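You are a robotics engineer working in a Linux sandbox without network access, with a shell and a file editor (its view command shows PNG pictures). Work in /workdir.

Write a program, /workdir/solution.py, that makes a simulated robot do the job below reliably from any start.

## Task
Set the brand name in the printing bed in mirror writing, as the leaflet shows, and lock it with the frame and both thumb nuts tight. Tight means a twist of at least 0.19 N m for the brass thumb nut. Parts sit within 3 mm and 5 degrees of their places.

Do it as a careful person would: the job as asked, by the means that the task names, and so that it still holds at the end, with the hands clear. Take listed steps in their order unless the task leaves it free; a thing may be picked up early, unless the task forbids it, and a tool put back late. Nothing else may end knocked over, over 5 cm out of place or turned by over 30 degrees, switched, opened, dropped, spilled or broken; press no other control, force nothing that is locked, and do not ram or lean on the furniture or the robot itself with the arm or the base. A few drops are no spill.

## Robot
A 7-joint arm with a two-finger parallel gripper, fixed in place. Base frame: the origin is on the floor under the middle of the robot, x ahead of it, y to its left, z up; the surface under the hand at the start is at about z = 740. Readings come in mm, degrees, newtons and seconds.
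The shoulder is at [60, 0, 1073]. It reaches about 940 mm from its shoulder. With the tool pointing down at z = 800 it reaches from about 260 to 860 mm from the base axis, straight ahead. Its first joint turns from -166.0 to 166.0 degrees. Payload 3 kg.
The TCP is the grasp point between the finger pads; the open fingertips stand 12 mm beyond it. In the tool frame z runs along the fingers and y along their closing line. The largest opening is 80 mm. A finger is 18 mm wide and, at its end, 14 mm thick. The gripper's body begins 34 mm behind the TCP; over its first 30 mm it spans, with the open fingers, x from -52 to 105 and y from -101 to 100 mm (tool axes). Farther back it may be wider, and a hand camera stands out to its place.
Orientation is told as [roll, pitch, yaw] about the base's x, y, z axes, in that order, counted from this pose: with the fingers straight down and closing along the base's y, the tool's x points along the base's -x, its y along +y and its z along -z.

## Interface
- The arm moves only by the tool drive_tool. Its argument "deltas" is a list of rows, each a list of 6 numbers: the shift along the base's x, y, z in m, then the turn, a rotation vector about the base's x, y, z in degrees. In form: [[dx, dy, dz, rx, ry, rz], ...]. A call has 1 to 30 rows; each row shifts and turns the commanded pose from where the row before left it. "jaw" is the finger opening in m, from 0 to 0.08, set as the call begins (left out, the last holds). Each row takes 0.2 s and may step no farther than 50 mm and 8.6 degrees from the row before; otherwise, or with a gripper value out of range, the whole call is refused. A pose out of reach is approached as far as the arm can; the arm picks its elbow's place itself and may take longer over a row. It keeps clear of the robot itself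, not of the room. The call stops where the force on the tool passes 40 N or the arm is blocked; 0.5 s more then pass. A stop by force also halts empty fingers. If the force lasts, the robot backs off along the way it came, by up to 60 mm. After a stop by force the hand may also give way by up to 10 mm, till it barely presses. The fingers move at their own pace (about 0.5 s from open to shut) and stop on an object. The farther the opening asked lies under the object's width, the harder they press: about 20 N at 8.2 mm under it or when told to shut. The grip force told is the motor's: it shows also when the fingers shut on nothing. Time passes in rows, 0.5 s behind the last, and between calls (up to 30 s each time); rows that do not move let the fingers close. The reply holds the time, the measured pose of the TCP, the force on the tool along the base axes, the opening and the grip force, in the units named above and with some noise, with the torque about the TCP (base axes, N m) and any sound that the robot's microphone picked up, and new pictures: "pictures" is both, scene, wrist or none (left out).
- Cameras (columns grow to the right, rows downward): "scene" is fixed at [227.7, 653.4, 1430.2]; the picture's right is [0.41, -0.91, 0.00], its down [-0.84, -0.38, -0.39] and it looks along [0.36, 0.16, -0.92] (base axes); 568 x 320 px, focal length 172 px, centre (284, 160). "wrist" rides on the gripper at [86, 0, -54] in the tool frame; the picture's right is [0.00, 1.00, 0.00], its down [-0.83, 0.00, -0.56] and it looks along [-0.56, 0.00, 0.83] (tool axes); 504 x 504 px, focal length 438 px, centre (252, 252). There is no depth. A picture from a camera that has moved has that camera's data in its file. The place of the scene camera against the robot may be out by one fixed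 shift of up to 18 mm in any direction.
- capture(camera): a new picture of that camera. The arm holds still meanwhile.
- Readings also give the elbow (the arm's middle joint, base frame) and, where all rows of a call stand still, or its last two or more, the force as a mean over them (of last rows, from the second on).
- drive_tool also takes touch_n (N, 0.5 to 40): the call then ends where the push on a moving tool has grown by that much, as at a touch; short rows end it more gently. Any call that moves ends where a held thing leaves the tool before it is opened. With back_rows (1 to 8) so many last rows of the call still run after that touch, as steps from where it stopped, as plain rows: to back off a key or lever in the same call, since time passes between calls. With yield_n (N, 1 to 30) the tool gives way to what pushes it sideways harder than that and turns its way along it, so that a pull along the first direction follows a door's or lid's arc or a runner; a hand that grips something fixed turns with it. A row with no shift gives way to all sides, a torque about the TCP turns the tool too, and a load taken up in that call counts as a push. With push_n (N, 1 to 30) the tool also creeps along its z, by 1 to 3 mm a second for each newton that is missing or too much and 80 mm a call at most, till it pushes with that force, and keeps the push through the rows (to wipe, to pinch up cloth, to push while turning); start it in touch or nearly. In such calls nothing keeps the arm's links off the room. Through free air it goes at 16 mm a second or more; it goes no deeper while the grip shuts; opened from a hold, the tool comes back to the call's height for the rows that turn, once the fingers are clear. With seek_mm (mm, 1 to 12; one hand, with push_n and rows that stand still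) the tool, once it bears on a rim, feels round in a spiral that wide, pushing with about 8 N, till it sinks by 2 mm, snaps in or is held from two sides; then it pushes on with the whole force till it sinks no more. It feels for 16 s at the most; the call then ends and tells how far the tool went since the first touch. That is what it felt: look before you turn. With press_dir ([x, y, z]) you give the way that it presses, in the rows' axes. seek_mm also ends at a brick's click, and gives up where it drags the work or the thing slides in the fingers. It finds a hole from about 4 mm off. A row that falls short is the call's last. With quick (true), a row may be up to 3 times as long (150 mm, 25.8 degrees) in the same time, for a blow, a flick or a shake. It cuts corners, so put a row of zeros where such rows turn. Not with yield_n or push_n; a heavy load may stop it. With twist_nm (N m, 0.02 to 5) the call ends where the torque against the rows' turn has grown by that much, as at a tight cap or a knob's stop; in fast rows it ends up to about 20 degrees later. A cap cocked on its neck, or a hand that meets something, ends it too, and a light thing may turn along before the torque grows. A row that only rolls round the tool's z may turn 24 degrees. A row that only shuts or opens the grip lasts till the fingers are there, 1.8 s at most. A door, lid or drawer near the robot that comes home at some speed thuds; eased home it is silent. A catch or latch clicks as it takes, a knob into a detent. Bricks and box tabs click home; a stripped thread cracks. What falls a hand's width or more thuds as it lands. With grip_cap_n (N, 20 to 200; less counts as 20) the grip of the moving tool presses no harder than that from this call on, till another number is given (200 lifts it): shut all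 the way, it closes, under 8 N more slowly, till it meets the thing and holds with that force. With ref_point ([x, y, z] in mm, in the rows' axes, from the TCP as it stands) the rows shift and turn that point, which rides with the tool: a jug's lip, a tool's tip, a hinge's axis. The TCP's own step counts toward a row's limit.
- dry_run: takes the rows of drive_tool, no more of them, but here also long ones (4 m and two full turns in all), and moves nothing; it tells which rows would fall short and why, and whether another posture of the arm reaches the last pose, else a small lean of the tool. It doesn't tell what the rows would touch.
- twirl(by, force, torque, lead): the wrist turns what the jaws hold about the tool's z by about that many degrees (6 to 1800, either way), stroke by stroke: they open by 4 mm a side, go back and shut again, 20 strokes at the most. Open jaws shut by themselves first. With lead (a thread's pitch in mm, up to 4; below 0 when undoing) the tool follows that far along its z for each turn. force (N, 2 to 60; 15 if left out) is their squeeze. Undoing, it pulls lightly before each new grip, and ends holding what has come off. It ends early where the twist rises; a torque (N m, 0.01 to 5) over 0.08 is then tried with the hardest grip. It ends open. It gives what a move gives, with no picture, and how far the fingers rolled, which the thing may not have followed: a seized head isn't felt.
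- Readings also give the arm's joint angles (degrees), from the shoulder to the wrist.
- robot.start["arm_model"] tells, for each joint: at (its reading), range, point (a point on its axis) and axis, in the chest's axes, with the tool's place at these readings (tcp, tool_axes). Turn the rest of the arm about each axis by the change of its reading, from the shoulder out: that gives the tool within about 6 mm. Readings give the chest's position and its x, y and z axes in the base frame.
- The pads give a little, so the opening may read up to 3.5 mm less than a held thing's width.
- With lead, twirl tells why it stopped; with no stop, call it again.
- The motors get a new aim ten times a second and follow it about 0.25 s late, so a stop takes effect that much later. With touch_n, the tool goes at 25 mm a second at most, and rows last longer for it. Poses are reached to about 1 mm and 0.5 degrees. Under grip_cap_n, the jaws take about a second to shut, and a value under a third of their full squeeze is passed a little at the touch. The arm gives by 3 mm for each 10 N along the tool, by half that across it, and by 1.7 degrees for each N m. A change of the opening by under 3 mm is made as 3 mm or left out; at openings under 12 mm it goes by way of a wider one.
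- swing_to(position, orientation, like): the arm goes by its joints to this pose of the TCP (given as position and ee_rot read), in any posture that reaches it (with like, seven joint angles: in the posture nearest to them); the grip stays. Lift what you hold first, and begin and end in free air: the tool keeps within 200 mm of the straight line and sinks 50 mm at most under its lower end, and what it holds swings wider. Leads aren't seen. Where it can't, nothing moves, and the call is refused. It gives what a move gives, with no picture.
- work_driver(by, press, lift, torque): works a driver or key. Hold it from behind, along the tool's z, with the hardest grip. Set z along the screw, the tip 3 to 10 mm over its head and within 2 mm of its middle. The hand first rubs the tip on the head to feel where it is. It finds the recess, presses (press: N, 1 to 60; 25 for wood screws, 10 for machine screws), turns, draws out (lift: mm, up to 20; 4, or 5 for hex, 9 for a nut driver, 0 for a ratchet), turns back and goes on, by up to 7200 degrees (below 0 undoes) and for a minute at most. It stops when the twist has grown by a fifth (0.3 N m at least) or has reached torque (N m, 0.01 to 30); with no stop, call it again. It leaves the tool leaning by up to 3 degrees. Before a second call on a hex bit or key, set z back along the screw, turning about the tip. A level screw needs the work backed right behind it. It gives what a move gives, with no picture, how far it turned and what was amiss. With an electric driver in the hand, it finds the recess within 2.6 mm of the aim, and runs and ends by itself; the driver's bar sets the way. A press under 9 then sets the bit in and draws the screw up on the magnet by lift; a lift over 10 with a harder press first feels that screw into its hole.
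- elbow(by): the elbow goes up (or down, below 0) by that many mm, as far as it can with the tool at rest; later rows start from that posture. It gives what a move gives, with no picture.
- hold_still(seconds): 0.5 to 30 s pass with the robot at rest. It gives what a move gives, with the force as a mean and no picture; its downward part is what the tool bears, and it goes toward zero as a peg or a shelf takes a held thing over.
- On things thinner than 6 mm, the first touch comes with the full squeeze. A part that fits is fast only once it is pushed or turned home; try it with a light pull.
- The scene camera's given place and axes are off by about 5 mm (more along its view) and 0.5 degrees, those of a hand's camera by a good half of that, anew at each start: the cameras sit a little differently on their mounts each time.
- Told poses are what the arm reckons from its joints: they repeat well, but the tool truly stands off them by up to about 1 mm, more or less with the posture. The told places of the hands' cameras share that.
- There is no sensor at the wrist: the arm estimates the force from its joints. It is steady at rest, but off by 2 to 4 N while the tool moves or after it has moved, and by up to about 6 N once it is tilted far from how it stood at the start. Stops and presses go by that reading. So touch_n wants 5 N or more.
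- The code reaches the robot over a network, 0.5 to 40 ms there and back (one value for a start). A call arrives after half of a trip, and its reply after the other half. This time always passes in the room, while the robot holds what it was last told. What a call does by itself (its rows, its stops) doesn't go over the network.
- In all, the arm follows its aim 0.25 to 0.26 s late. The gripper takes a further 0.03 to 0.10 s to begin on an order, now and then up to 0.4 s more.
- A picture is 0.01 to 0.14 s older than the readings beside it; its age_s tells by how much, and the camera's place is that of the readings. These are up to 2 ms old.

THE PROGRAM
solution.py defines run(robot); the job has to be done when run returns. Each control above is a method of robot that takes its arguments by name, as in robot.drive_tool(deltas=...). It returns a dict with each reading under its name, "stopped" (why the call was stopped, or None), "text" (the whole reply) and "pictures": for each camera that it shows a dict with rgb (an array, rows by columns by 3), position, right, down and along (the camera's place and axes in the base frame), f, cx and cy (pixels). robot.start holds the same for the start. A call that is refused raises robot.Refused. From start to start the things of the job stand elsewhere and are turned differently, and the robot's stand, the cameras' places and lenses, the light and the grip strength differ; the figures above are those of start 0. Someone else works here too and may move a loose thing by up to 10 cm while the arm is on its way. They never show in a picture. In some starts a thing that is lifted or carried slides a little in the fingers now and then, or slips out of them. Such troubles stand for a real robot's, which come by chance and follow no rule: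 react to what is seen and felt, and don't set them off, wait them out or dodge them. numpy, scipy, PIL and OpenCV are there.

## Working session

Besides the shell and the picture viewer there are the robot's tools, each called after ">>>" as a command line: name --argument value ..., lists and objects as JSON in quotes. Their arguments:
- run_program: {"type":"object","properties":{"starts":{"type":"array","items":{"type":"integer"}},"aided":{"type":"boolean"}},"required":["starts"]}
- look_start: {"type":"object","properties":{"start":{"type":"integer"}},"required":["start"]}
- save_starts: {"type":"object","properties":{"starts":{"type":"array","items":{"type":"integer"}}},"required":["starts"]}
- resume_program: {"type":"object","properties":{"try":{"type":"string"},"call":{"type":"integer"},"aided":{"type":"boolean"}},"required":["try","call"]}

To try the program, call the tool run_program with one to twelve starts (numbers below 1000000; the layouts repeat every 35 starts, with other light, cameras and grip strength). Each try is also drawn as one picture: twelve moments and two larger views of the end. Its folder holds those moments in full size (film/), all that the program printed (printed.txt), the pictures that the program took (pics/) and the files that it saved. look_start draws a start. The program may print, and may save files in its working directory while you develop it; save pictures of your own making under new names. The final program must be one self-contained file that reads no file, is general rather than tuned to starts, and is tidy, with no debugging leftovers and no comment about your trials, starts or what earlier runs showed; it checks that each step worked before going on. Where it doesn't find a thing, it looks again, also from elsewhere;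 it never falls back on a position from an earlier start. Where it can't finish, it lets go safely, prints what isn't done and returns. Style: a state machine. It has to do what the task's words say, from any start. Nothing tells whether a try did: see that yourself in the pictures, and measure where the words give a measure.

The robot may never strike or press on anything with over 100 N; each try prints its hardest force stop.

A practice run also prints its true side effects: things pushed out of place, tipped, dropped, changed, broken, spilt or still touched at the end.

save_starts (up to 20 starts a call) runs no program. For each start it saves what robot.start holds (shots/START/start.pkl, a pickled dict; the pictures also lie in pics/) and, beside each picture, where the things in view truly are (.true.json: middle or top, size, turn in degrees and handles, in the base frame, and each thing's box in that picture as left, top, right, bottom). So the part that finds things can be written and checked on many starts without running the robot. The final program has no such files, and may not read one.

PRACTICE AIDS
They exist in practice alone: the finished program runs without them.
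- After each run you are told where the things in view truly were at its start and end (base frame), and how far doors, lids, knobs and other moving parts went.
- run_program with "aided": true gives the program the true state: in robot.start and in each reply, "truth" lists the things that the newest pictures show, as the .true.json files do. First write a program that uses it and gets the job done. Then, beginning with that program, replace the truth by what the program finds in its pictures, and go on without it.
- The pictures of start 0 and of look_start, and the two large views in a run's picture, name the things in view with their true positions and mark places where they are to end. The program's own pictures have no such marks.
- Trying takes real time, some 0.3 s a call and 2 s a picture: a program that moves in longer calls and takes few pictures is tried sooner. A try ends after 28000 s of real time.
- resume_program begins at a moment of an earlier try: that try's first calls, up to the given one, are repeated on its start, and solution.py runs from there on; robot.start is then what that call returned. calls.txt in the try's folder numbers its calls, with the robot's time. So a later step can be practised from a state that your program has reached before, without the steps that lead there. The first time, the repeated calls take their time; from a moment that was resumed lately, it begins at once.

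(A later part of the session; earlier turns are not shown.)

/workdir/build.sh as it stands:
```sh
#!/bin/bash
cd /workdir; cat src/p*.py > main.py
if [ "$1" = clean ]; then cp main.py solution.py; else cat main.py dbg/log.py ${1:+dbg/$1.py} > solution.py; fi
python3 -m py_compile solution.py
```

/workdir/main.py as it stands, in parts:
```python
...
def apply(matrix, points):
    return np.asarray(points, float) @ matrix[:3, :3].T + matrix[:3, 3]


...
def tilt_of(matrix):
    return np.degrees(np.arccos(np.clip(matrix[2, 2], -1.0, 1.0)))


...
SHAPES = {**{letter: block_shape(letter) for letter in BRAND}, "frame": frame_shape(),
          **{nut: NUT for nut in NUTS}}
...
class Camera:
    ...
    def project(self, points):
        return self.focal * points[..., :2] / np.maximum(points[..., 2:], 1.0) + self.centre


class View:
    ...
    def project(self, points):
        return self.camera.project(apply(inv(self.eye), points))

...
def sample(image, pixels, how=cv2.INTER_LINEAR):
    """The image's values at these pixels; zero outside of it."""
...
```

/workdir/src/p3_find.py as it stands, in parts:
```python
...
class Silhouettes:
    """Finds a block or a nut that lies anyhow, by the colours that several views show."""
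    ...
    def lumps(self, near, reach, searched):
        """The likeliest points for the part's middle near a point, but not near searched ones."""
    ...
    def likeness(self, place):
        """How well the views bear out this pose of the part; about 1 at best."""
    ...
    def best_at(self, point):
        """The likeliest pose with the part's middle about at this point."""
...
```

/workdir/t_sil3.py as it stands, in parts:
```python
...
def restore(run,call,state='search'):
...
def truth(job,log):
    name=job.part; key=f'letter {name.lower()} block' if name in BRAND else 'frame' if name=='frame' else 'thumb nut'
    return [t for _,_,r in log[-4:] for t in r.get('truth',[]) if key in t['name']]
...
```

```bash
cd /workdir && cat src/p6_job.py
```

```text
# ---------------------------------------------------------------------------------------------
# The job
# ---------------------------------------------------------------------------------------------

TABLE_HEIGHT = 740.0            # roughly; it is felt once the bed is found
FULL_OPENING = 80.0
TIGHT = 0.19                    # N m
NUT_GRIP = 30.0                 # N; with it the fingers slide at well over that twist
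NUT_STROKES = 18
STEPS = (*BRAND, "frame", *NUTS)
TRIES_PER_STEP = 16


class State(enum.Enum):
    FIND_BED = enum.auto()
    FIND_LEAFLET = enum.auto()
    CALIBRATE = enum.auto()
    SURVEY = enum.auto()
    CHOOSE = enum.auto()
    LOCATE = enum.auto()
    SEARCH = enum.auto()
    PICK = enum.auto()
    SHIFT = enum.auto()
    SET = enum.auto()
    TIGHTEN = enum.auto()
    INSPECT = enum.auto()
    RECOVER = enum.auto()
    GIVE_UP = enum.auto()
    WITHDRAW = enum.auto()
    DONE = enum.auto()


class Setback(Exception):
    """A step didn't go as planned; it may be tried again."""


class Job:
    """The state machine. Each state is the method of its name, which gives the next state."""

    def __init__(self, robot):
        self.robot = robot
        self.arm = Arm(robot)
        self.camera = Camera(robot.start)
        self.scene = Scene(TABLE_HEIGHT)
        self.planner = Planner(self.arm, self.scene)
        self.calibrated = False
        self.part = None            # the name of the part being worked on
        self.grasp = None
        self.held = None            # its pose in the hand frame, while it is held
        self.tries = Counter()
        self.searched = []          # points where it was sought in vain
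        self.tight = set()
        self.trouble = None

    def run(self, state=State.FIND_BED):
        while state is not State.DONE:
            try:
                state = getattr(self, state.name.lower())()
            except (Setback, self.robot.Refused) as setback:
                self.trouble = str(setback)
                state = State.DONE if state in (State.GIVE_UP, State.WITHDRAW) else State.RECOVER

    def open_steps(self):
        return [name for name in STEPS
                if name not in self.scene.seated or name in NUTS and name not in self.tight]

    # Moving and looking

    def view(self):
        held = None if self.held is None else apply(self.held, corners(SHAPES[self.part].boxes))
        return View(self.arm.reading, self.camera, held)

    def travel(self, goal, **options):
        load = [] if self.held is None else [(SHAPES[self.part], self.held)]
        way = self.planner.way(goal, self.arm.opening, load)
        if way is None:
            raise Setback("there is no clear way for the hand")
        if not self.arm.follow(way, **options):
            raise Setback("the arm was stopped on its way")

    def look_at(self, target, distance, yaws, pitches=(20, 10, 0, -10, -20, -30)):
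        """A view of the target from the first of these attitudes that has room, or None."""
        points = np.vstack([self.scene.known_points(), self.scene.clutter])
        for pitch, yaw in itertools.product(pitches, yaws):
            hand = pose(yaw=yaw, pitch=pitch)
            hand[:3, 3] = target - apply(hand @ self.camera.mount, [0, -0.05 * distance, distance])
            if (self.arm.reaches(hand, 10, 20) and self.planner.room(hand, points) > 25
                    and gap(finger_boxes(FULL_OPENING), hand, points) > 25
                    and norm(hand[:2, 3] - self.arm.shoulder[:2]) > 240):
                self.travel(hand, picture=True, jaw=FULL_OPENING / 1000)
                return self.view()
        return None

    def views_round(self, place, distance):
        """Views of this place from up to four sides, each taken when it is asked for."""
        target = place[:3, 3] + [0, 0, 15]
        for turn in (0, 155, 80, -70):
            view = self.look_at(target, distance, [self.arm.bearing(target) + turn],
                                (10, 20, 0, -10, -20))
            if view:
                yield view

    def observe(self, views):
        """Notes the frame and the standing parts that the views show; gives their names."""
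        scene, fits = self.scene, {}
        blocks = [found for view in views for found in find_blocks(view, scene.table)]
        for letter, found in sorted(blocks, key=lambda each: each[1].matched):
            if letter not in scene.seated and found.matched > 0.65 and scene.beside_bed(found.pose):
                fits[letter] = found.pose
        nuts = [found for view in views for found in find_nuts(view, scene.table)]
        for found in sorted(nuts, key=lambda each: -each.matched):
            free = [nut for nut in NUTS if nut not in scene.seated and nut not in fits]
            if free and scene.beside_bed(found.pose) and all(
                    apart(found.pose, fits[nut]) > 20 for nut in NUTS if nut in fits):
                fits[min(free, key=lambda nut: apart(scene.loose[nut], found.pose)
                         if nut in scene.loose else 20)] = found.pose
        if "frame" not in scene.seated and (self.part == "frame" or "frame" not in scene.loose):
            found = None
            if "frame" in scene.loose:
                found = fit(views, SHAPES["frame"], scene.loose["frame"], (3, 3, 3, 3, 1, 1))
            for height in (15, 45):
                if found is None or found.matched < 0.6:
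                    found = find_frame(views, scene.table + height)
            if found is not None and found.matched > 0.6 and found.shown > 0.4:
                fits["frame"] = scene.settled("frame", found.pose)
        scene.loose.update(fits)
        return set(fits)

    def observe_anyhow(self, views, near, reach, searched=()):
        """Notes the part where it doesn't stand on the table; gives whether it was found."""
        name, scene = self.part, self.scene
        scene.loose.pop(name, None)
        if name != "frame":
            place = Silhouettes(views, SHAPES[name], scene).find(near, reach, searched)
            if place is not None:
                scene.loose[name] = scene.settled(name, place)
        return name in scene.loose

    def refit_bed(self, view):
        """The bed's pose as it is seen from close by, where the arm's own errors cancel."""
        scene = self.scene
        found = fit([view], BED.behind(scene.seated_boxes()), scene.bed, (1.5, 1.5, 0.1, 0, 0, 0.2))
        if found.matched < 0.4 and found.shown > 0.1:
            raise Setback("the bed isn't where it was")
        return found.pose

    def refit_held(self, view):
        """Sees how the part lies in the fingers, where it may have slid or swung."""
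        shape, spread = SHAPES[self.part], (3, 0.5, 3, 1, 5, 1)
        found = fit_held(view, shape, self.held, spread)
        if found.matched < 0.5:
            guesses = [pose(x, 0, z, 0, pitch) @ self.held for x, z, pitch
                       in itertools.product((-5, 0, 5), (0, -5, -10), (-20, -10, 0, 10, 20))]
            found = max((fit_held(view, shape, guess, spread) for guess in guesses),
                        key=lambda each: each.matched)
        if found.matched < 0.4:
            raise Setback(f"the part '{self.part}' isn't seen in the hand")
        self.held = found.pose

    def seen_seated(self, views, name):
        """The part's pose in the bed's frame if the views show it in its seat, else None."""
        scene, seat = self.scene, seats_of(name)[0]
        if name in NUTS:
            fits = [fit(views, NUT, scene.bed @ pose(*seat[:2, 3], z), (0.3, 0.3, 2, 0, 0, 0))
                    for z in (NUT_SEAT, NUT_START)]
            found, within = max(fits, key=lambda each: each.matched), (1.5, 1.5, 8.0, 1, 1, 1)
        elif name in BRAND:
            found = fit(views, FACES[name], scene.bed @ seat, (2, 2, 2, 0, 0, 2))
            within = (2.4, 2.0, 2.4, 1, 1, 4.0)
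        elif any(looks_framed(view, scene.bed) for view in views):
            found = fit(views, SHAPES[name].behind(scene.seated_boxes(seat, without=name)),
                        scene.bed @ seat, (2, 2, 2, 2, 0.5, 0.5))
            within = (2.4, 2.0, 1.8, 4.0, 1.0, 2.0)
        else:
            return None
        place = inv(scene.bed) @ found.pose
        place[2, 3] = max(place[2, 3], seat[2, 3] - 1.0)    # nothing can sit deeper than its seat
        seated = found.matched > 0.55 and (abs(step_between(seat, place)) < within).all()
        return place if seated else None

    # Gripping

    def plan_grasp(self):
        """Chooses the grasp for the part as it lies; gives its cost."""
        name, place = self.part, self.scene.loose[self.part]
        self.grasp, cost = self.planner.best_grasp(name, place, self.planner.grasps(name, place))
        return cost

    def holds(self):
        return self.grasp.width - 5.0 < self.arm.opening < self.grasp.opening - JAW_PLAY + 2.5

    def lift(self, **options):
        """Raises the held part to the height at which it is carried."""
        arm, shape = self.arm, SHAPES[self.part]
        bottom = lowest(shape.boxes, arm.aim @ self.held) - self.scene.table
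        rise = max(carry_height(shape) + 2 - bottom, 20.0)
        return arm.move(raised(arm.aim, rise), step=15.0, **options)

    def let_go(self):
        """Opens the fingers and draws them out."""
        self.held = None
        self.arm.set_jaw(self.grasp.opening)
        self.arm.feel(self.arm.aim @ pose(z=12), 10.0)
        self.arm.move(self.arm.aim @ pose(z=HOVER - 12), step=20.0)

    # States

    def find_bed(self):
        """Looks round from high up, to both sides of where the hand is."""
        arm, scene = self.arm, self.scene
        arm.move(raised(arm.aim, max(0.0, scene.table + 350 - arm.aim[2, 3])))
        first = arm.bearing(arm.aim[:3, 3])
        bearings = sorted(first + np.arange(-105, 106, 35),
                          key=lambda bearing: abs(bearing - first) + abs(bearing) / 10)
        for radius, bearing in itertools.product((560, 720, 420), bearings):
            target = apply(pose(*arm.shoulder[:2], scene.table, bearing), [radius, 0, 0])
            view = self.look_at(target, 470, [bearing], (10, 0, -10))
            bed = view and find_bed(view, scene.table, BED.behind(scene.seated_boxes()))
            if bed is not None:
                scene.bed = bed
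                arm.unwind()
                return State.INSPECT if self.calibrated else State.FIND_LEAFLET
        raise Setback("the printing bed wasn't found")

    def find_leaflet(self):
        """Finds the leaflet that stands behind the bed, so as to keep clear of it."""
        scene = self.scene
        for distance, x in itertools.product((520, 430), (0, 120, -120)):
            view = self.look_at(apply(scene.bed, [x, 260, 80]), distance, [yaw_of(scene.bed) + 90],
                                (-10, -20))
            scene.leaflet = view and find_leaflet(view, scene.bed)
            if scene.leaflet is not None:
                break
        return State.CALIBRATE

    def calibrate(self):
        """Finds the camera's mount from views of the bed, and feels the bed's height."""
        scene, arm = self.scene, self.arm
        views = [self.look_at(apply(scene.bed, [0, 0, BED_TOP]), 330, [yaw_of(scene.bed) + turn],
                              (10, 0, -10)) for turn in (20, 100, 180)]
        views = [view for view in views if view]
        found = calibrate(views, scene.bed, 4.0) if views else None
        if found is None or found.matched < 0.5:
            raise Setback("the views of the bed don't agree")
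        scene.bed = found.pose
        on_top = scene.bed @ pose(POCKET_LENGTH / 2 + 16, 0, BED_TOP + FINGER_TIP, 180)
        self.travel(raised(on_top, 45), jaw=0.0)
        if arm.feel(raised(on_top, 10)) or not arm.feel(raised(on_top, -10), 5.0, step=0.7):
            raise Setback("the bed's top wasn't felt where it was seen")
        scene.table = scene.bed[2, 3] = arm.hand[2, 3] - FINGER_TIP - BED_TOP
        for x in (60, -100):
            self.travel(scene.bed @ pose(x, 0, 100, 180))
            arm.set_jaw(FULL_OPENING, picture=True)
            views.append(self.view())
        found = calibrate(views, scene.bed, 0.0)
        if found.matched < 0.5:
            raise Setback("the views of the bed don't agree")
        scene.bed, self.calibrated = found.pose, True
        return State.SURVEY

    def survey(self):
        """Looks over the table round the bed, along two rows and from two sides."""
        views = []
        for y, xs, turn in ((110, range(300, -501, -160), 155), (-70, range(-500, 301, 160), 0)):
            for x in xs:
                target = apply(self.scene.bed, [x, y, 15])
                views.append(self.look_at(target, 400, [self.arm.bearing(target) + turn]))
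        views = [view for view in views if view]
        if self.part not in self.observe(views) and self.part is not None:
            self.observe_anyhow(views, apply(self.scene.bed, [-100, 0, 0]), 560, self.searched)
        self.scene.carve(views)
        return State.CHOOSE

    def choose(self):
        """Takes up the first step that isn't done; for a letter, the frame must be off the bed."""
        scene = self.scene
        if not self.open_steps():
            return State.WITHDRAW
        name = self.open_steps()[0]
        if name in BRAND and "frame" in scene.seated:
            scene.unseat("frame")
        if name in BRAND and "frame" in scene.loose and scene.on_bed("frame"):
            name = "frame"
        self.part = name
        self.tries[name] += 1
        if self.tries[name] > TRIES_PER_STEP:
            return State.GIVE_UP
        if name in scene.seated:
            return State.TIGHTEN
        if name not in scene.loose:
            self.tries[name] += 2
            self.trouble = f"the part '{name}' wasn't found"
            return State.SURVEY
        return State.LOCATE if scene.stands(scene.loose[name]) else State.SEARCH

    def locate(self):
        """Looks at the part, from further sides while it isn't seen or is hard to get at."""
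        name, scene, seen = self.part, self.scene, False
        for view in self.views_round(scene.loose[name], 380 if name == "frame" else 280):
            seen |= name in self.observe([view])
            if seen:
                scene.carve([view])
                if self.plan_grasp() < 30:
                    break
        return State.PICK if seen else State.SEARCH

    def search(self):
        """Looks from all sides for a part that may have fallen, and may lie anyhow."""
        name, scene = self.part, self.scene
        near = scene.loose[name][:3, 3]
        views = list(self.views_round(scene.loose[name], 380 if name == "frame" else 340))
        seen = name in self.observe(views) and fit(
            views, SHAPES[name], scene.loose[name], (1, 1, 0.1, 0, 0, 1)).matched > 0.5
        if not seen and not self.observe_anyhow(views, near, 180):
            self.searched.append(near)
            return State.CHOOSE
        self.searched.clear()
        scene.carve(views)
        if seen and scene.stands(scene.loose[name]):
            return State.INSPECT
        self.plan_grasp()
        return State.PICK

    def pick(self):
        """Comes down on the part by feel, grips and lifts it."""
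        name, scene, arm, grasp = self.part, self.scene, self.arm, self.grasp
        if grasp is None:
            raise Setback(f"the part '{name}' can't be reached")
        place = scene.loose[name]
        self.planner.tried.append(place @ grasp.hand)
        self.travel(place @ grasp.hand @ pose(z=HOVER), picture=True, jaw=grasp.opening / 1000)
        if grasp.sets or name == "frame" or scene.stands(place):
            spread = np.array([2, 2, 1, 1, 0.3, 0.5] if name == "frame" else [2, 2, 1, 1, 1, 2.0])
            if scene.stands(place):
                spread[2:5] = 0.1, 0, 0
            place, matched, _ = fit([self.view()], SHAPES[name], place, spread)
            if matched < 0.5:
                raise Setback(f"the part '{name}' isn't where it was")
        hand = place @ grasp.hand
        arm.move(hand @ pose(z=HOVER - 10))
        arm.feel(hand @ pose(z=-grasp.sink), 7.0)
        if step_between(hand, arm.hand)[2] > 2.5:
            raise Setback(f"the hand met something over the part '{name}'")
        arm.set_jaw(0.0)
        if not self.holds():
            raise Setback(f"the part '{name}' wasn't gripped")
        x, _, z, _, pitch, _ = step_between(arm.hand, hand)
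        self.held = pose(x, 0, z, 0, pitch) @ inv(squared(name, grasp.hand))
        sets = grasp.sets and not scene.on_bed(name)
        scene.take(name)
        if not self.lift(picture=sets):
            raise Setback(f"the part '{name}' wasn't lifted")
        if not sets:
            return State.SHIFT
        self.refit_held(self.view())
        return State.SET

    def shift(self):
        """Puts the part down, as upright as may be, where it can be taken afresh."""
        name, scene, arm = self.part, self.scene, self.arm
        places = self.planner.free_place(name, self.held, self.grasp.opening)
        if places is None:
            raise Setback(f"there is no free place for the part '{name}'")
        hand = places[0] @ inv(self.held)
        self.planner.tried.append(hand)
        self.travel(raised(hand, carry_height(SHAPES[name])))
        if not any(arm.feel(raised(hand, -depth)) for depth in (6, 20)) or arm.empty:
            raise Setback(f"the part '{name}' wasn't put down")
        scene.loose[name] = places[1]
        self.let_go()
        return State.INSPECT

    def set(self):
        """Lowers the part into its seat by feel, swaying it where it catches."""
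        name, scene, arm = self.part, self.scene, self.arm
        seat = self.planner.seat_for(name, self.held)
        if seat is None:
            return State.SHIFT
        mouth, home, sway = ENTRIES[name]
        last_in_row = name in BRAND[1:] and STEPS[STEPS.index(name) + 1] not in scene.seated
        aside = pose(x=-3.0 if last_in_row else 0.0)
        over_seat = raised(scene.bed @ aside @ seat, carry_height(SHAPES[name]) - seat[2, 3])
        self.travel(over_seat @ inv(self.held), picture=True)
        view = self.view()
        self.refit_held(view)
        if self.planner.seat_for(name, self.held) is None:
            return State.SHIFT
        bed = scene.bed if name == "frame" else self.refit_bed(view)
        hand = bed @ seat @ inv(self.held)
        clearance = mouth + 2 - seat[2, 3]
        arm.feel(raised(bed @ aside @ seat, clearance) @ inv(self.held))
        arm.settle(raised(hand, clearance), self.held[:3, 3])
        for attempt in range(4):
            if attempt:
                arm.jiggle(sway, 6.0)
            arm.feel(raised(arm.aim, hand[2, 3] - 3 - arm.aim[2, 3]))
            short = (arm.hand @ self.held)[2, 3] - scene.table - home
            if short < 1.8 or not self.holds():
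                break
        if short >= 1.8 or name in NUTS and short < -3.0 or not self.holds():
            raise Setback(f"the part '{name}' didn't go into its seat")
        scene.seat(name)
        if name in NUTS:
            self.tight.discard(name)
            return State.TIGHTEN
        self.let_go()
        return State.INSPECT

    def tighten(self):
        """Screws the nut down until the fingers slide on it, and measures the twist it stands."""
        name, scene, arm = self.part, self.scene, self.arm
        opening = 2 * NUT_RADIUS + JAW_PLAY
        self.grasp = Grasp(pose(z=FINGER_TIP + 4), 2 * NUT_RADIUS, opening, 0, True)
        grip = scene.bed @ self.planner.seat_for(name, inv(self.grasp.hand)) @ self.grasp.hand
        if self.held is None:
            self.travel(raised(grip, HOVER), jaw=opening / 1000)
            if arm.feel(grip):
                raise Setback(f"the hand met something over the {name}")
        self.held, self.trouble = None, f"the {name} didn't get tight"
        slides = []
        for _ in range(NUT_STROKES):
            arm.set_jaw(0.0, grip_cap_n=NUT_GRIP)
            if not self.holds():
                break
            slides.append(arm.stroke(end=110))
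            arm.set_jaw(opening)
            arm.roll_to(-130)
            arm.move(pose(*grip[:3, 3], yaw_of(arm.aim)))
            if sum(slides[-4:]) >= 3 and max(arm.twist(opening) for _ in range(12)) >= TIGHT:
                self.tight.add(name)
                break
        self.let_go()
        return State.INSPECT

    def inspect(self):
        """Looks at what has been set from two sides or more; what is amiss is an open step again.

        Once a nut is on, the parts under it stay as they were seen.
        """
        scene, views = self.scene, []
        amiss = [nut for nut in NUTS if nut in scene.seated] or list(scene.seated)
        for turn in (90, 170, 20, 130):
            view = self.look_at(apply(scene.bed, [0, 0, BED_TOP]), 330, [yaw_of(scene.bed) + turn],
                                (5, 15, -10, -20))
            if view is None:
                continue
            bed = fit([view], BED.behind(scene.seated_boxes()), scene.bed, (2, 2, 0.1, 0, 0, 1))
            if bed.matched < 0.5:
                return State.FIND_BED
            if not views:
                scene.bed = bed.pose
                self.arm.unwind()
            view.hand = scene.bed @ inv(bed.pose) @ view.hand
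            views.append(view)
            for name in amiss.copy() if len(views) > 1 else ():
                place = self.seen_seated(views, name)
                if place is not None:
                    amiss.remove(name)
                    if name in NUTS and place[2, 3] > NUT_SEAT + 1.5:
                        self.tight.discard(name)
            if not amiss:
                break
        scene.carve(views)
        for name in amiss:
            self.trouble = f"the part '{name}' isn't in its seat"
            scene.unseat(name)
        return State.CHOOSE

    def recover(self):
        """Gets the hand clear after a setback, and sees what it still holds."""
        name, scene, arm = self.part, self.scene, self.arm
        self.tries[name] += 1
        if self.tries[name] > TRIES_PER_STEP:
            return State.GIVE_UP
        arm.follow([arm.aim] * 2)
        if self.held is not None and arm.empty:
            scene.loose[name], self.held = scene.stood_up(arm.hand @ self.held), None
            if apart(scene.loose[name], scene.bed @ seats_of(name)[0]) < 10:
                scene.seat(name)    # it may have fallen into place, which the inspection will tell
        if self.held is not None:
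            self.lift(touch_n=15.0)
            again = self.grasp.sets and self.holds() and self.tries[name] % 3 == 2
            return State.SET if again else State.SHIFT
        arm.set_jaw(min(FULL_OPENING, arm.opening + JAW_PLAY))
        arm.feel(arm.aim @ pose(z=max(0.0, scene.table + 90 - arm.aim[2, 3])), 15.0)
        if arm.spare_bend(arm.aim) < 15:
            arm.move(pose(*arm.aim[:3, 3], yaw_of(arm.aim)))
        if not self.calibrated:
            return State.FIND_BED
        return State.SEARCH if name in scene.loose else State.INSPECT

    def give_up(self):
        """Sets down what is held, and tells what isn't done."""
        print(f"Not done: {', '.join(self.open_steps())}. Last trouble: {self.trouble}.")
        if self.held is not None:
            drop = lowest(SHAPES[self.part].boxes, self.arm.hand @ self.held) - self.scene.table
            self.arm.feel(raised(self.arm.aim, -drop - 5))
            self.let_go()
        return State.WITHDRAW

    def withdraw(self):
        self.arm.move(raised(self.arm.aim, max(0.0, self.scene.table + 220 - self.arm.aim[2, 3])))
        return State.DONE


def run(robot):
    Job(robot).run()
```

```bash
cd /workdir && cat t_sil3.py && cat t_kinds.py && cat dbg/log.py && cat dbg/drops.py && cat resume.py | head -60 && cat ed.py
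```

```text
# offline test of the search on all logged SEARCH states
from data import *
import sys,time,multiprocessing as mp
def cases(pat):
    for r in sorted(glob.glob('runs/'+pat)):
        if not os.path.exists(r+'/states.pkl'): continue
        for k in pickle.load(open(r+'/states.pkl','rb')):
            if k[1]=='search': yield r[5:],k[0]
def restore(run,call,state='search'):
    import zlib
    S=pickle.load(open(f'runs/{run}/states.pkl','rb')); log=load(run)
    job_vars,grasp,scene_vars,told,mount,arm_vars,v,tried=pickle.loads(S[call,state])
    class R: start=log[0][2]
    job=Job(R); vars(job).update(job_vars); vars(job.scene).update(__import__('fix_state').upgrade(scene_vars)); job.camera.told_mount,job.camera.mount=told,mount
    job.grasp=grasp and Grasp(*grasp); job.planner.tried=tried; sc=job.scene; job.arm.aim=arm_vars['aim']; job.arm.reading=log[call][2]
    if v is not None:
        steps=np.arange(0,1401.,5); g=np.meshgrid(steps,sc.LEVELS-4,steps); sc.cells=v[0]+np.stack([g[0],g[2],g[1]],-1)
        sc.votes=np.frombuffer(zlib.decompress(v[2]),np.int8).reshape(v[1])/2.
    end=min([k[0] for k in S if k[0]>call],default=len(log)-1)
    R=[x[2] for x in log[call+1:end+1] if 'wrist' in x[2]['pictures']]
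    return job,[View(r,job.camera) for r in R],log[:end+1]
def truth(job,log):
    name=job.part; key=f'letter {name.lower()} block' if name in BRAND else 'frame' if name=='frame' else 'thumb nut'
    return [t for _,_,r in log[-4:] for t in r.get('truth',[]) if key in t['name']]
def one(a):
    run,call=a
    try: job,V,log=restore(run,call)
    except Exception as e: return None
    if job.part=='frame' or len(V)<2: return None
    sc=job.scene; name=job.part; near=sc.loose[name][:3,3]; T=truth(job,log); t0=time.time()
    seen=name in job.observe(V)
    P0=sc.loose.pop(name)
    f=Silhouettes(V,SHAPES[name],sc) if len(sys.argv)>0 and 'scene' in Silhouettes.__init__.__code__.co_varnames else Silhouettes(V,SHAPES[name],sc.things(),sc.table)
    P=f.find(near,180,()); out=f'{run}:{call} {name[:6]:6} '
    def cmp(P):
        c=apply(P,[0,0,16 if name in BRAND else 7]); t=min(T,key=lambda t:norm(t['centre']-c)) if T else None
        return 'tilt %3.0f'%tilt_of(P)+(' err %5.1f dtilt %4.0f'%(norm(t['centre']-c),tilt_of(P)-t['tilt']) if t else ' NO TRUTH')
    out+=('seen '+cmp(P0) if seen else '').ljust(36)+' | '+('None' if P is None else 'like %.2f '%f.likeness(P)+cmp(P)+(' flat %.2f'%f.flat.matched if hasattr(f,'flat') else '')).ljust(52)
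    return out+' | '+' '.join(sorted({'%s t%d'%(np.round(apply(inv(sc.bed),t['centre'])).astype(int),t['tilt']) for t in T[-2:]}))[:60]+' %.0fs'%(time.time()-t0)
if __name__=='__main__':
    C=[c for p in sys.argv[1:] for c in ([(p.split(':')[0],int(p.split(':')[1]))] if ':' in p else cases(p))]
    with mp.Pool() as p:
        for o in p.imap(one,C):
            if o: print(o,flush=True)
# t_kinds.py RUN:call ... : crops and colour kinds round the true part
from t_sil3 import *
import warnings; warnings.simplefilter('ignore')
rows=[]; R=int(os.environ.get('R',36)); PAL=np.uint8([(40,40,40),(230,190,140),(255,0,0),(255,255,0),(255,255,255),(160,0,160),(0,0,160)])
for a in sys.argv[1:]:
    run,call=a.split(':'); job,V,log=restore(run,int(call)); sc=job.scene; near=sc.loose.pop(job.part)[:3,3]
    t=min(truth(job,log),key=lambda t:norm(np.array(t['centre'])-near)+(500 if abs(t['centre'][2]-774)<1.5 and t['tilt']<2 and job.part in NUTS else 0))
    f=Silhouettes(V,SHAPES[job.part],sc) if 'scene' in Silhouettes.__init__.__code__.co_varnames else Silhouettes(V,SHAPES[job.part],sc.things(),sc.table)
    ims=[]
    for v,k in list(zip(V,f.kinds))[:4]:
        u=v.project(np.array(t['centre']))
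        for im in (np.uint8(v.rgb),PAL[k]):
            ims.append(cv2.resize(cv2.getRectSubPix(im,(2*R,2*R),(float(round(u[0]))+.5,float(round(u[1]))+.5)),(200,200),interpolation=cv2.INTER_NEAREST)[::-1,::-1].copy())
    ims+=[ims[0]*0]*(8-len(ims)); cv2.putText(ims[0],a[4:]+' t%d'%t['tilt'],(2,14),0,.5,(0,0,255),1); rows.append(np.hstack(ims))
cv2.imwrite('v/a.png',np.vstack(rows)[:,:,::-1])


import zlib as _zlib, pickle as _pickle, time as _time, traceback as _tb, builtins as _b, functools as _ft
_STATES={}
def say(*a):
    with open('say.txt','a') as f: _b.print(f'[{len(ROBOT.log)-1}]',*a,file=f)
import warnings as _w; _w.filterwarnings('ignore',message='Gimbal')
def _p(M):
    return '('+' '.join('%.1f'%v for v in M[:3,3])+' | '+' '.join('%.1f'%v for v in Rotation.from_matrix(M[:3,:3]).as_euler('xyz',degrees=True))+')'
class _Logged:
    def __init__(s,robot):
        s._r=robot; s.start=robot.start; s.Refused=robot.Refused; s.log=[('start',{},s._strip(robot.start))]
    def _strip(s,r):
        r=dict(r); r['pictures']={k:{**v,'rgb':None} for k,v in r.get('pictures',{}).items()}; return r
    def __getattr__(s,name):
        def call(**kw):
            r=getattr(s._r,name)(**kw); s.log.append((name,kw,s._strip(r)))
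            if name not in ('drive_tool',): say('   ',name,r['position'],np.round(s.log[-2][2]['joint angles']),np.round(r['joint angles']),r['stopped'] or '')
            elif r['stopped'] or r.get('heard'): say('    stop:',('touch' if 'as much as was asked' in (r['stopped'] or '') else (r['stopped'] or '')[:110]),r['position'],r['force'],r['grip_width'],r.get('heard') or '')
            return r
        return call
def _votes(sc):
    return None if sc.cells is None else (sc.cells[0,0,0].copy(),sc.votes.shape,_zlib.compress(np.int8(np.clip(np.round(sc.votes*2),-120,120)).tobytes(),3))
def _unvotes(sc,v):
    if v is None: return
    steps=np.arange(0,1401.,5); g=np.meshgrid(steps,sc.LEVELS-4,steps); sc.cells=v[0]+np.stack([g[0],g[2],g[1]],-1)
    sc.votes=np.frombuffer(_zlib.decompress(v[2]),np.int8).reshape(v[1])/2.
def _wrap_state(n):
    f=getattr(Job,n)
    def g(self):
        global JOB; JOB=self
        _STATES[len(ROBOT.log)-1,n]=_pickle.dumps(({k:v for k,v in vars(self).items() if k not in ('robot','arm','scene','planner','camera','grasp')},self.grasp and tuple(self.grasp),{k:v for k,v in vars(self.scene).items() if k not in ('cells','votes')},self.camera.told_mount,self.camera.mount,{k:v for k,v in vars(self.arm).items() if k not in ('robot','reading')},_votes(self.scene),self.planner.tried))
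        say(n.upper(),self.part or '', 't=%.0f'%self.arm.reading['t'])
        try: r=f(self)
        except Exception as e: say('  !!',type(e).__name__,e); raise
        if n in ('locate','search') and self.part in self.scene.loose: say('    at',_p(inv(self.scene.bed)@self.scene.loose[self.part]),*(('grasp',_p(self.grasp.hand),self.grasp[1:],'cost %.0f'%_COST[0]) if r is State.PICK and self.grasp else ()),_true(self))
        if n=='shift': say('    to',_p(inv(self.scene.bed)@self.scene.loose[self.part]),_true(self))
        if n=='pick': say('    width',self.arm.opening,'force',self.arm.reading['grip_force'],self.arm.reading['force'])
        if n=='set' and self.part in self.scene.seated: pass
        if n=='calibrate': say('    table %.1f'%self.scene.table,'mount',_p(inv(self.camera.told_mount)@self.camera.mount),'leaflet',self.scene.leaflet is not None)
        if n=='survey': say('    loose',list(self.scene.loose))
        return r
    setattr(Job,n,g)
for _s in State:
    if _s.name not in ('DONE','CHOOSE'): _wrap_state(_s.name.lower())
_LAST=[]; _COST=[0]
def _true(job):
    name=job.part; key=f'letter {name.lower()} block' if name in BRAND else 'frame' if name=='frame' else 'thumb nut'
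    for _,_,r in ROBOT.log[::-1]:
        T=[t for t in r.get('truth',[]) if key in t['name']]
        if T: return 'TRUE '+' '.join(str((np.round(apply(inv(job.scene.bed),t['centre']),1).tolist(),round(wrap(t['yaw']-yaw_of(job.scene.bed))),t.get('tilt'))) for t in T)
    return ''
_pg=Job.plan_grasp
def _plan(self):
    _COST[0]=_pg(self); return _COST[0]
Job.plan_grasp=_plan
_sf=Silhouettes.find
def _find(self,*a):
    r=_sf(self,*a); say('    silhouette',len(self.views),None if r is None else 'like %.2f tilt %.0f'%(self.likeness(r),tilt_of(r))); return r
Silhouettes.find=_find
_rh=Job.refit_held
def _refit_held(self,view):
    old=self.held; _rh(self,view); m=_fh(view,SHAPES[self.part],self.held,(.01,)*6); say('    held',_p(self.held),'change',_p(self.held@inv(old)),'m%.2f s%.2f'%m[1:])
Job.refit_held=_refit_held
_fh=fit_held
def fit_held(view,shape,guess,*a):
    r=_fh(view,shape,guess,*a); _LAST[:]=[r]; return r
_rb=Job.refit_bed
def _refit_bed(self,view):
    old=self.scene.bed; r=_rb(self,view); say('    bed change',_p(inv(old)@r),'m%.2f s%.2f'%_LF[0][1:]); return r
Job.refit_bed=_refit_bed
_ss=Job.seen_seated
def _seen(self,view,name):
    r=_ss(self,view,name); f=_LF[0]
    if r is None or name==self.part or self.part=='frame': say('    seated',len(view),name,'NO' if r is None else 'ok',_p(inv(self.scene.bed@seats_of(name)[0])@f.pose),'m%.2f'%f.matched)
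    return r
Job.seen_seated=_seen
_LF=[None]; _fit=fit
def fit(*a,**k):
    r=_LF[0]=_fit(*a,**k); return r
_tw0=Arm.twist
_TW=[]
def _twist(self,*a):
    r=_tw0(self,*a); _TW.append('%.2f'%r)
    if len(_TW)==12: say('    twist',*_TW,ROBOT.log[-2][2]['grip_force']); _TW.clear()
    return r
Arm.twist=_twist
_st0=Arm.stroke
def _stroke(self,**k):
    r=_st0(self,**k); L=[x[2] for x in ROBOT.log[-5:]]; say('    stroke',r,[x['grip_width'] for x in L],[x['moment'][2] for x in L],L[-1]['force'],L[-1]['position'],L[-1]['grip_force']); return r
Arm.stroke=_stroke
_jg=Arm.jiggle
def _jig(self,*a):
    say('    jiggle'); return _jg(self,*a)
Arm.jiggle=_jig
_run=globals().get('run')
def run(robot):
    global ROBOT
    ROBOT=r=_Logged(robot); t=_time.time()
    try: (globals().get('experiment') or _run)(r)
    except Exception: say(_tb.format_exc()); raise
    finally:
        _pickle.dump(r.log,open('log.pkl','wb')); print('real',round(_time.time()-t),'cpu',round(_time.process_time()),'calls',len(r.log))
        _pickle.dump(_STATES,open('states.pkl','wb'))
        if 'JOB' in globals(): _pickle.dump((JOB.scene.table,JOB.scene.bed,JOB.scene.leaflet,JOB.camera.mount),open('cal.pkl','wb'))


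# harness: lets parts fall on purpose over the bed
def experiment(robot):
    rng=np.random.default_rng(int(robot.start['pictures']['wrist']['rgb'].sum())%100000)
    todo=set(rng.choice(list(BRAND),DROP_LETTERS,replace=False))|set(DROP_OTHERS)
    say('DROPS',sorted(todo))
    tr=Job.travel
    def travel(self,goal,**o):
        if self.held is not None and self.part in todo and o.get('picture'):
            todo.discard(self.part)
            way=self.planner.way(goal,self.arm.opening,[(SHAPES[self.part],self.held)])
            d=rng.uniform(0,60); k=max(i for i,h in enumerate(way) if i==0 or apart(h,goal)>d)
            a,b=way[k],way[min(k+1,len(way)-1)]
            at=self.arm.line(a,b,3.0); at=at[rng.integers(len(at))]
            self.arm.follow(way[:k+1]+[at]); self.arm.set_jaw(self.arm.opening+rng.uniform(2,8)); self.arm.set_jaw(0.0)
            say('  DROPPED',self.part,'at',_p(inv(self.scene.bed)@self.arm.hand@self.held))
            raise Setback('dropped on purpose')
        return tr(self,goal,**o)
    Job.travel=travel
    Job(robot).run()
DROP_LETTERS=2; DROP_OTHERS=['frame',*NUTS]
# python3 resume.py RUN CALL [state] : builds solution.py that goes on from that state
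import pickle,sys,base64,os,zlib
run,call=sys.argv[1],int(sys.argv[2]); S=pickle.load(open(f'runs/{run}/states.pkl','rb'))
keys=[k for k in S if k[0]==call and (len(sys.argv)<4 or k[1]==sys.argv[3])]; k=keys[0]; print(k)
import numpy as np, fix_state
_s=list(pickle.loads(S[k])); _s[2]=fix_state.upgrade(_s[2]); S[k]=pickle.dumps(tuple(_s))
from PIL import Image
start=pickle.load(open(f'runs/{run}/log.pkl','rb'))[0][2]
open('dbg/_resume.py','w').write(f'''
def experiment(robot):
    import base64,zlib
    job_vars,grasp,scene_vars,told,mount,arm_vars,votes,tried=_pickle.loads(zlib.decompress(base64.b64decode({base64.b64encode(zlib.compress(S[k]))!r})))
    now=robot.start; robot.start=_pickle.loads(base64.b64decode({base64.b64encode(pickle.dumps(start))!r}))
    job=Job(robot); robot.start=job.arm.reading=now
    vars(job).update(job_vars); job.grasp=grasp and Grasp(*grasp); vars(job.scene).update(scene_vars); vars(job.arm).update(arm_vars)
    _unvotes(job.scene,votes); job.planner.tried=tried
    job.camera.told_mount,job.camera.mount=told,mount
    globals().get('tweak',lambda j:0)(job)
    job.run(State.{(sys.argv[4] if len(sys.argv)>4 else k[1]).upper()})
''')
os.system('./build.sh _resume')
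def sub(fn,old,new):
    s=open(fn).read(); assert s.count(old)==1,(fn,old,s.count(old)); open(fn,'w').write(s.replace(old,new))
def between(fn,a,b,new):
    s=open(fn).read(); i=s.index(a); j=s.index(b,i); open(fn,'w').write(s[:i]+new+s[j:])
p1,p2,p3,p4,p5,p6=['src/'+n+'.py' for n in 'p1_shapes p2_vision p3_find p4_arm p5_scene p6_job'.split()]
```

```bash
cd /workdir && ./build.sh clean && cat > t_dbg.py <<'EOF'
from t_sil3 import *
import warnings; warnings.simplefilter('ignore')
for a in sys.argv[1:]:
    run,call=a.split(':'); job,V,log=restore(run,int(call)); sc=job.scene; near=sc.loose.pop(job.part)[:3,3]
    f=Silhouettes(V,SHAPES[job.part],sc)
    print(a,'near',np.round(apply(inv(sc.bed),near)),'truth',[(np.round(apply(inv(sc.bed),t['centre'])),t['tilt']) for t in truth(job,log)[-2:]], list(sc.seated)[-3:])
    for p in f.lumps(near,180,()):
        P=f.best_at(p); c=apply(inv(sc.bed)@P@f.middle,[0,0,0])
        bulk = apply(inv(sc.bed) @ P, f.bulk)[:, None]
        sunk = np.minimum(bulk - f.fixed[:, 0], f.fixed[:, 1] - bulk).min(2).max()
        cols=[np.round(sample(v.rgb,v.project(apply(P@f.middle,[[0,0,0]]))))[0].astype(int).tolist() for v in V]
        print('  lump',np.round(apply(inv(sc.bed),p)),'->',np.round(c),'tilt %.0f like %.2f sunk %.1f low %.1f'%(tilt_of(P),f.likeness(P),sunk,apply(P,f.shape.outline)[:,2].min()-sc.table),cols)
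EOF
OMP_NUM_THREADS=1 python3 t_dbg.py 028_start23:601 028_start29:543 028_start23:616
```

```text
028_start23:601 near [-130.    0.   28.] truth [(array([-139.,  -17.,   39.]), 90), (array([130.,   0.,  33.]), 0)] ['T', 'frame', 'first nut']
  lump [-138.  -20.   36.] -> [-139.  -18.   39.] tilt 87 like 0.65 sunk 0.7 low 27.3 [[213, 185, 132], [170, 138, 49], [201, 181, 102], [243, 227, 138]]
  lump [-175.  112.    6.] -> [-175.   94.   12.] tilt 92 like 0.66 sunk 0.3 low 0.2 [[245, 197, 125], [227, 185, 121], [251, 204, 132], [245, 196, 124]]
  lump [-175.  140.    6.] -> [-172.  135.   12.] tilt 74 like 0.67 sunk 0.6 low -0.1 [[245, 199, 126], [230, 191, 126], [253, 209, 138], [243, 196, 124]]
  lump [-171.   88.   24.] -> [-175.   95.   12.] tilt 93 like 0.65 sunk 0.6 low -0.0 [[246, 198, 126], [228, 186, 122], [250, 204, 132], [246, 197, 125]]
  lump [-143.  112.    6.] -> [-144.  109.   12.] tilt 58 like 0.19 sunk 0.4 low 0.1 [[246, 201, 129], [203, 176, 127], [252, 215, 147], [242, 195, 122]]
  lump [-115.  112.    6.] -> [-122.  112.   13.] tilt 97 like 0.15 sunk 0.3 low 0.2 [[222, 177, 114], [223, 183, 120], [247, 202, 131], [216, 174, 115]]
  lump [-155.   80.   60.] -> [-168.   95.   33.] tilt 151 like 0.16 sunk -20.8 low 21.4 [[243, 195, 123], [183, 152, 104], [244, 195, 124], [196, 156, 99]]
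  lump [ 45. 117.   6.] -> [ 45. 117.   6.] tilt 45 like -1.00 sunk 4.9 low -4.4 [[222, 175, 108], [193, 151, 90], [0, 0, 0], [212, 166, 100]]
  lump [-159.  116.   48.] -> [-173.  110.   13.] tilt 74 like 0.62 sunk 0.0 low 0.5 [[247, 202, 130], [232, 193, 129], [253, 211, 139], [248, 202, 130]]
  lump [-87. 112.   6.] -> [-96. 113.  13.] tilt 96 like 0.09 sunk 0.4 low 0.1 [[212, 172, 117], [208, 165, 103], [233, 186, 117], [204, 169, 118]]
028_start29:543 near [-294.    5.   12.] truth [(array([-299.,    5.,   13.]), 90), (array([130.,  -0.,  34.]), 0)] ['T', 'frame', 'first nut']
  lump [-435.  -92.   43.] -> [-436.  -90.   39.] tilt 164 like 1.05 sunk -29.3 low 29.2 [[255, 169, 81], [253, 188, 110], [255, 169, 79], [254, 173, 95]]
  lump [-297.    2.   13.] -> [-299.    5.   13.] tilt 89 like 0.84 sunk -0.5 low 0.4 [[237, 221, 171], [192, 154, 56], [183, 161, 71], [217, 192, 89]]
  lump [-452.  -87.    7.] -> [-445.  -96.   26.] tilt 18 like 1.02 sunk -16.4 low 16.3 [[255, 168, 78], [255, 188, 108], [255, 169, 79], [0, 0, 0]]
  lump [-421.  -72.   61.] -> [-436.  -91.   39.] tilt 162 like 1.04 sunk -28.7 low 28.6 [[255, 168, 80], [253, 189, 110], [254, 168, 79], [254, 173, 95]]
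  lump [-409.  -95.   61.] -> [-437.  -90.   36.] tilt 20 like 1.05 sunk -26.9 low 26.8 [[255, 169, 80], [253, 188, 108], [255, 169, 79], [254, 173, 95]]
  lump [-300.   16.   55.] -> [-299.    5.   12.] tilt 92 like 0.84 sunk 0.4 low -0.5 [[229, 211, 159], [177, 137, 43], [169, 143, 55], [219, 193, 90]]
028_start23:616 near [-438.  -86.   32.] truth [(array([-139.,  -17.,   39.]), 90), (array([130.,   0.,  33.]), 0)] ['T', 'frame', 'first nut']
  lump [-438.  -90.   36.] -> [-438.  -91.   34.] tilt 15 like 1.03 sunk -25.0 low 25.5 [[255, 167, 87], [252, 163, 100], [250, 154, 76], [255, 210, 152]]
  lump [-438. -110.    6.] -> [-439.  -92.   38.] tilt 163 like 1.03 sunk -27.7 low 28.2 [[254, 166, 86], [252, 164, 100], [250, 154, 75], [255, 210, 151]]
  lump [-458.  -95.    6.] -> [-439.  -91.   39.] tilt 163 like 1.04 sunk -28.3 low 28.8 [[254, 166, 85], [251, 164, 100], [250, 154, 75], [255, 210, 151]]
  lump [-442.  -70.    6.] -> [-439.  -91.   38.] tilt 165 like 1.04 sunk -28.5 low 29.1 [[254, 166, 85], [251, 163, 100], [250, 154, 75], [255, 210, 151]]
```

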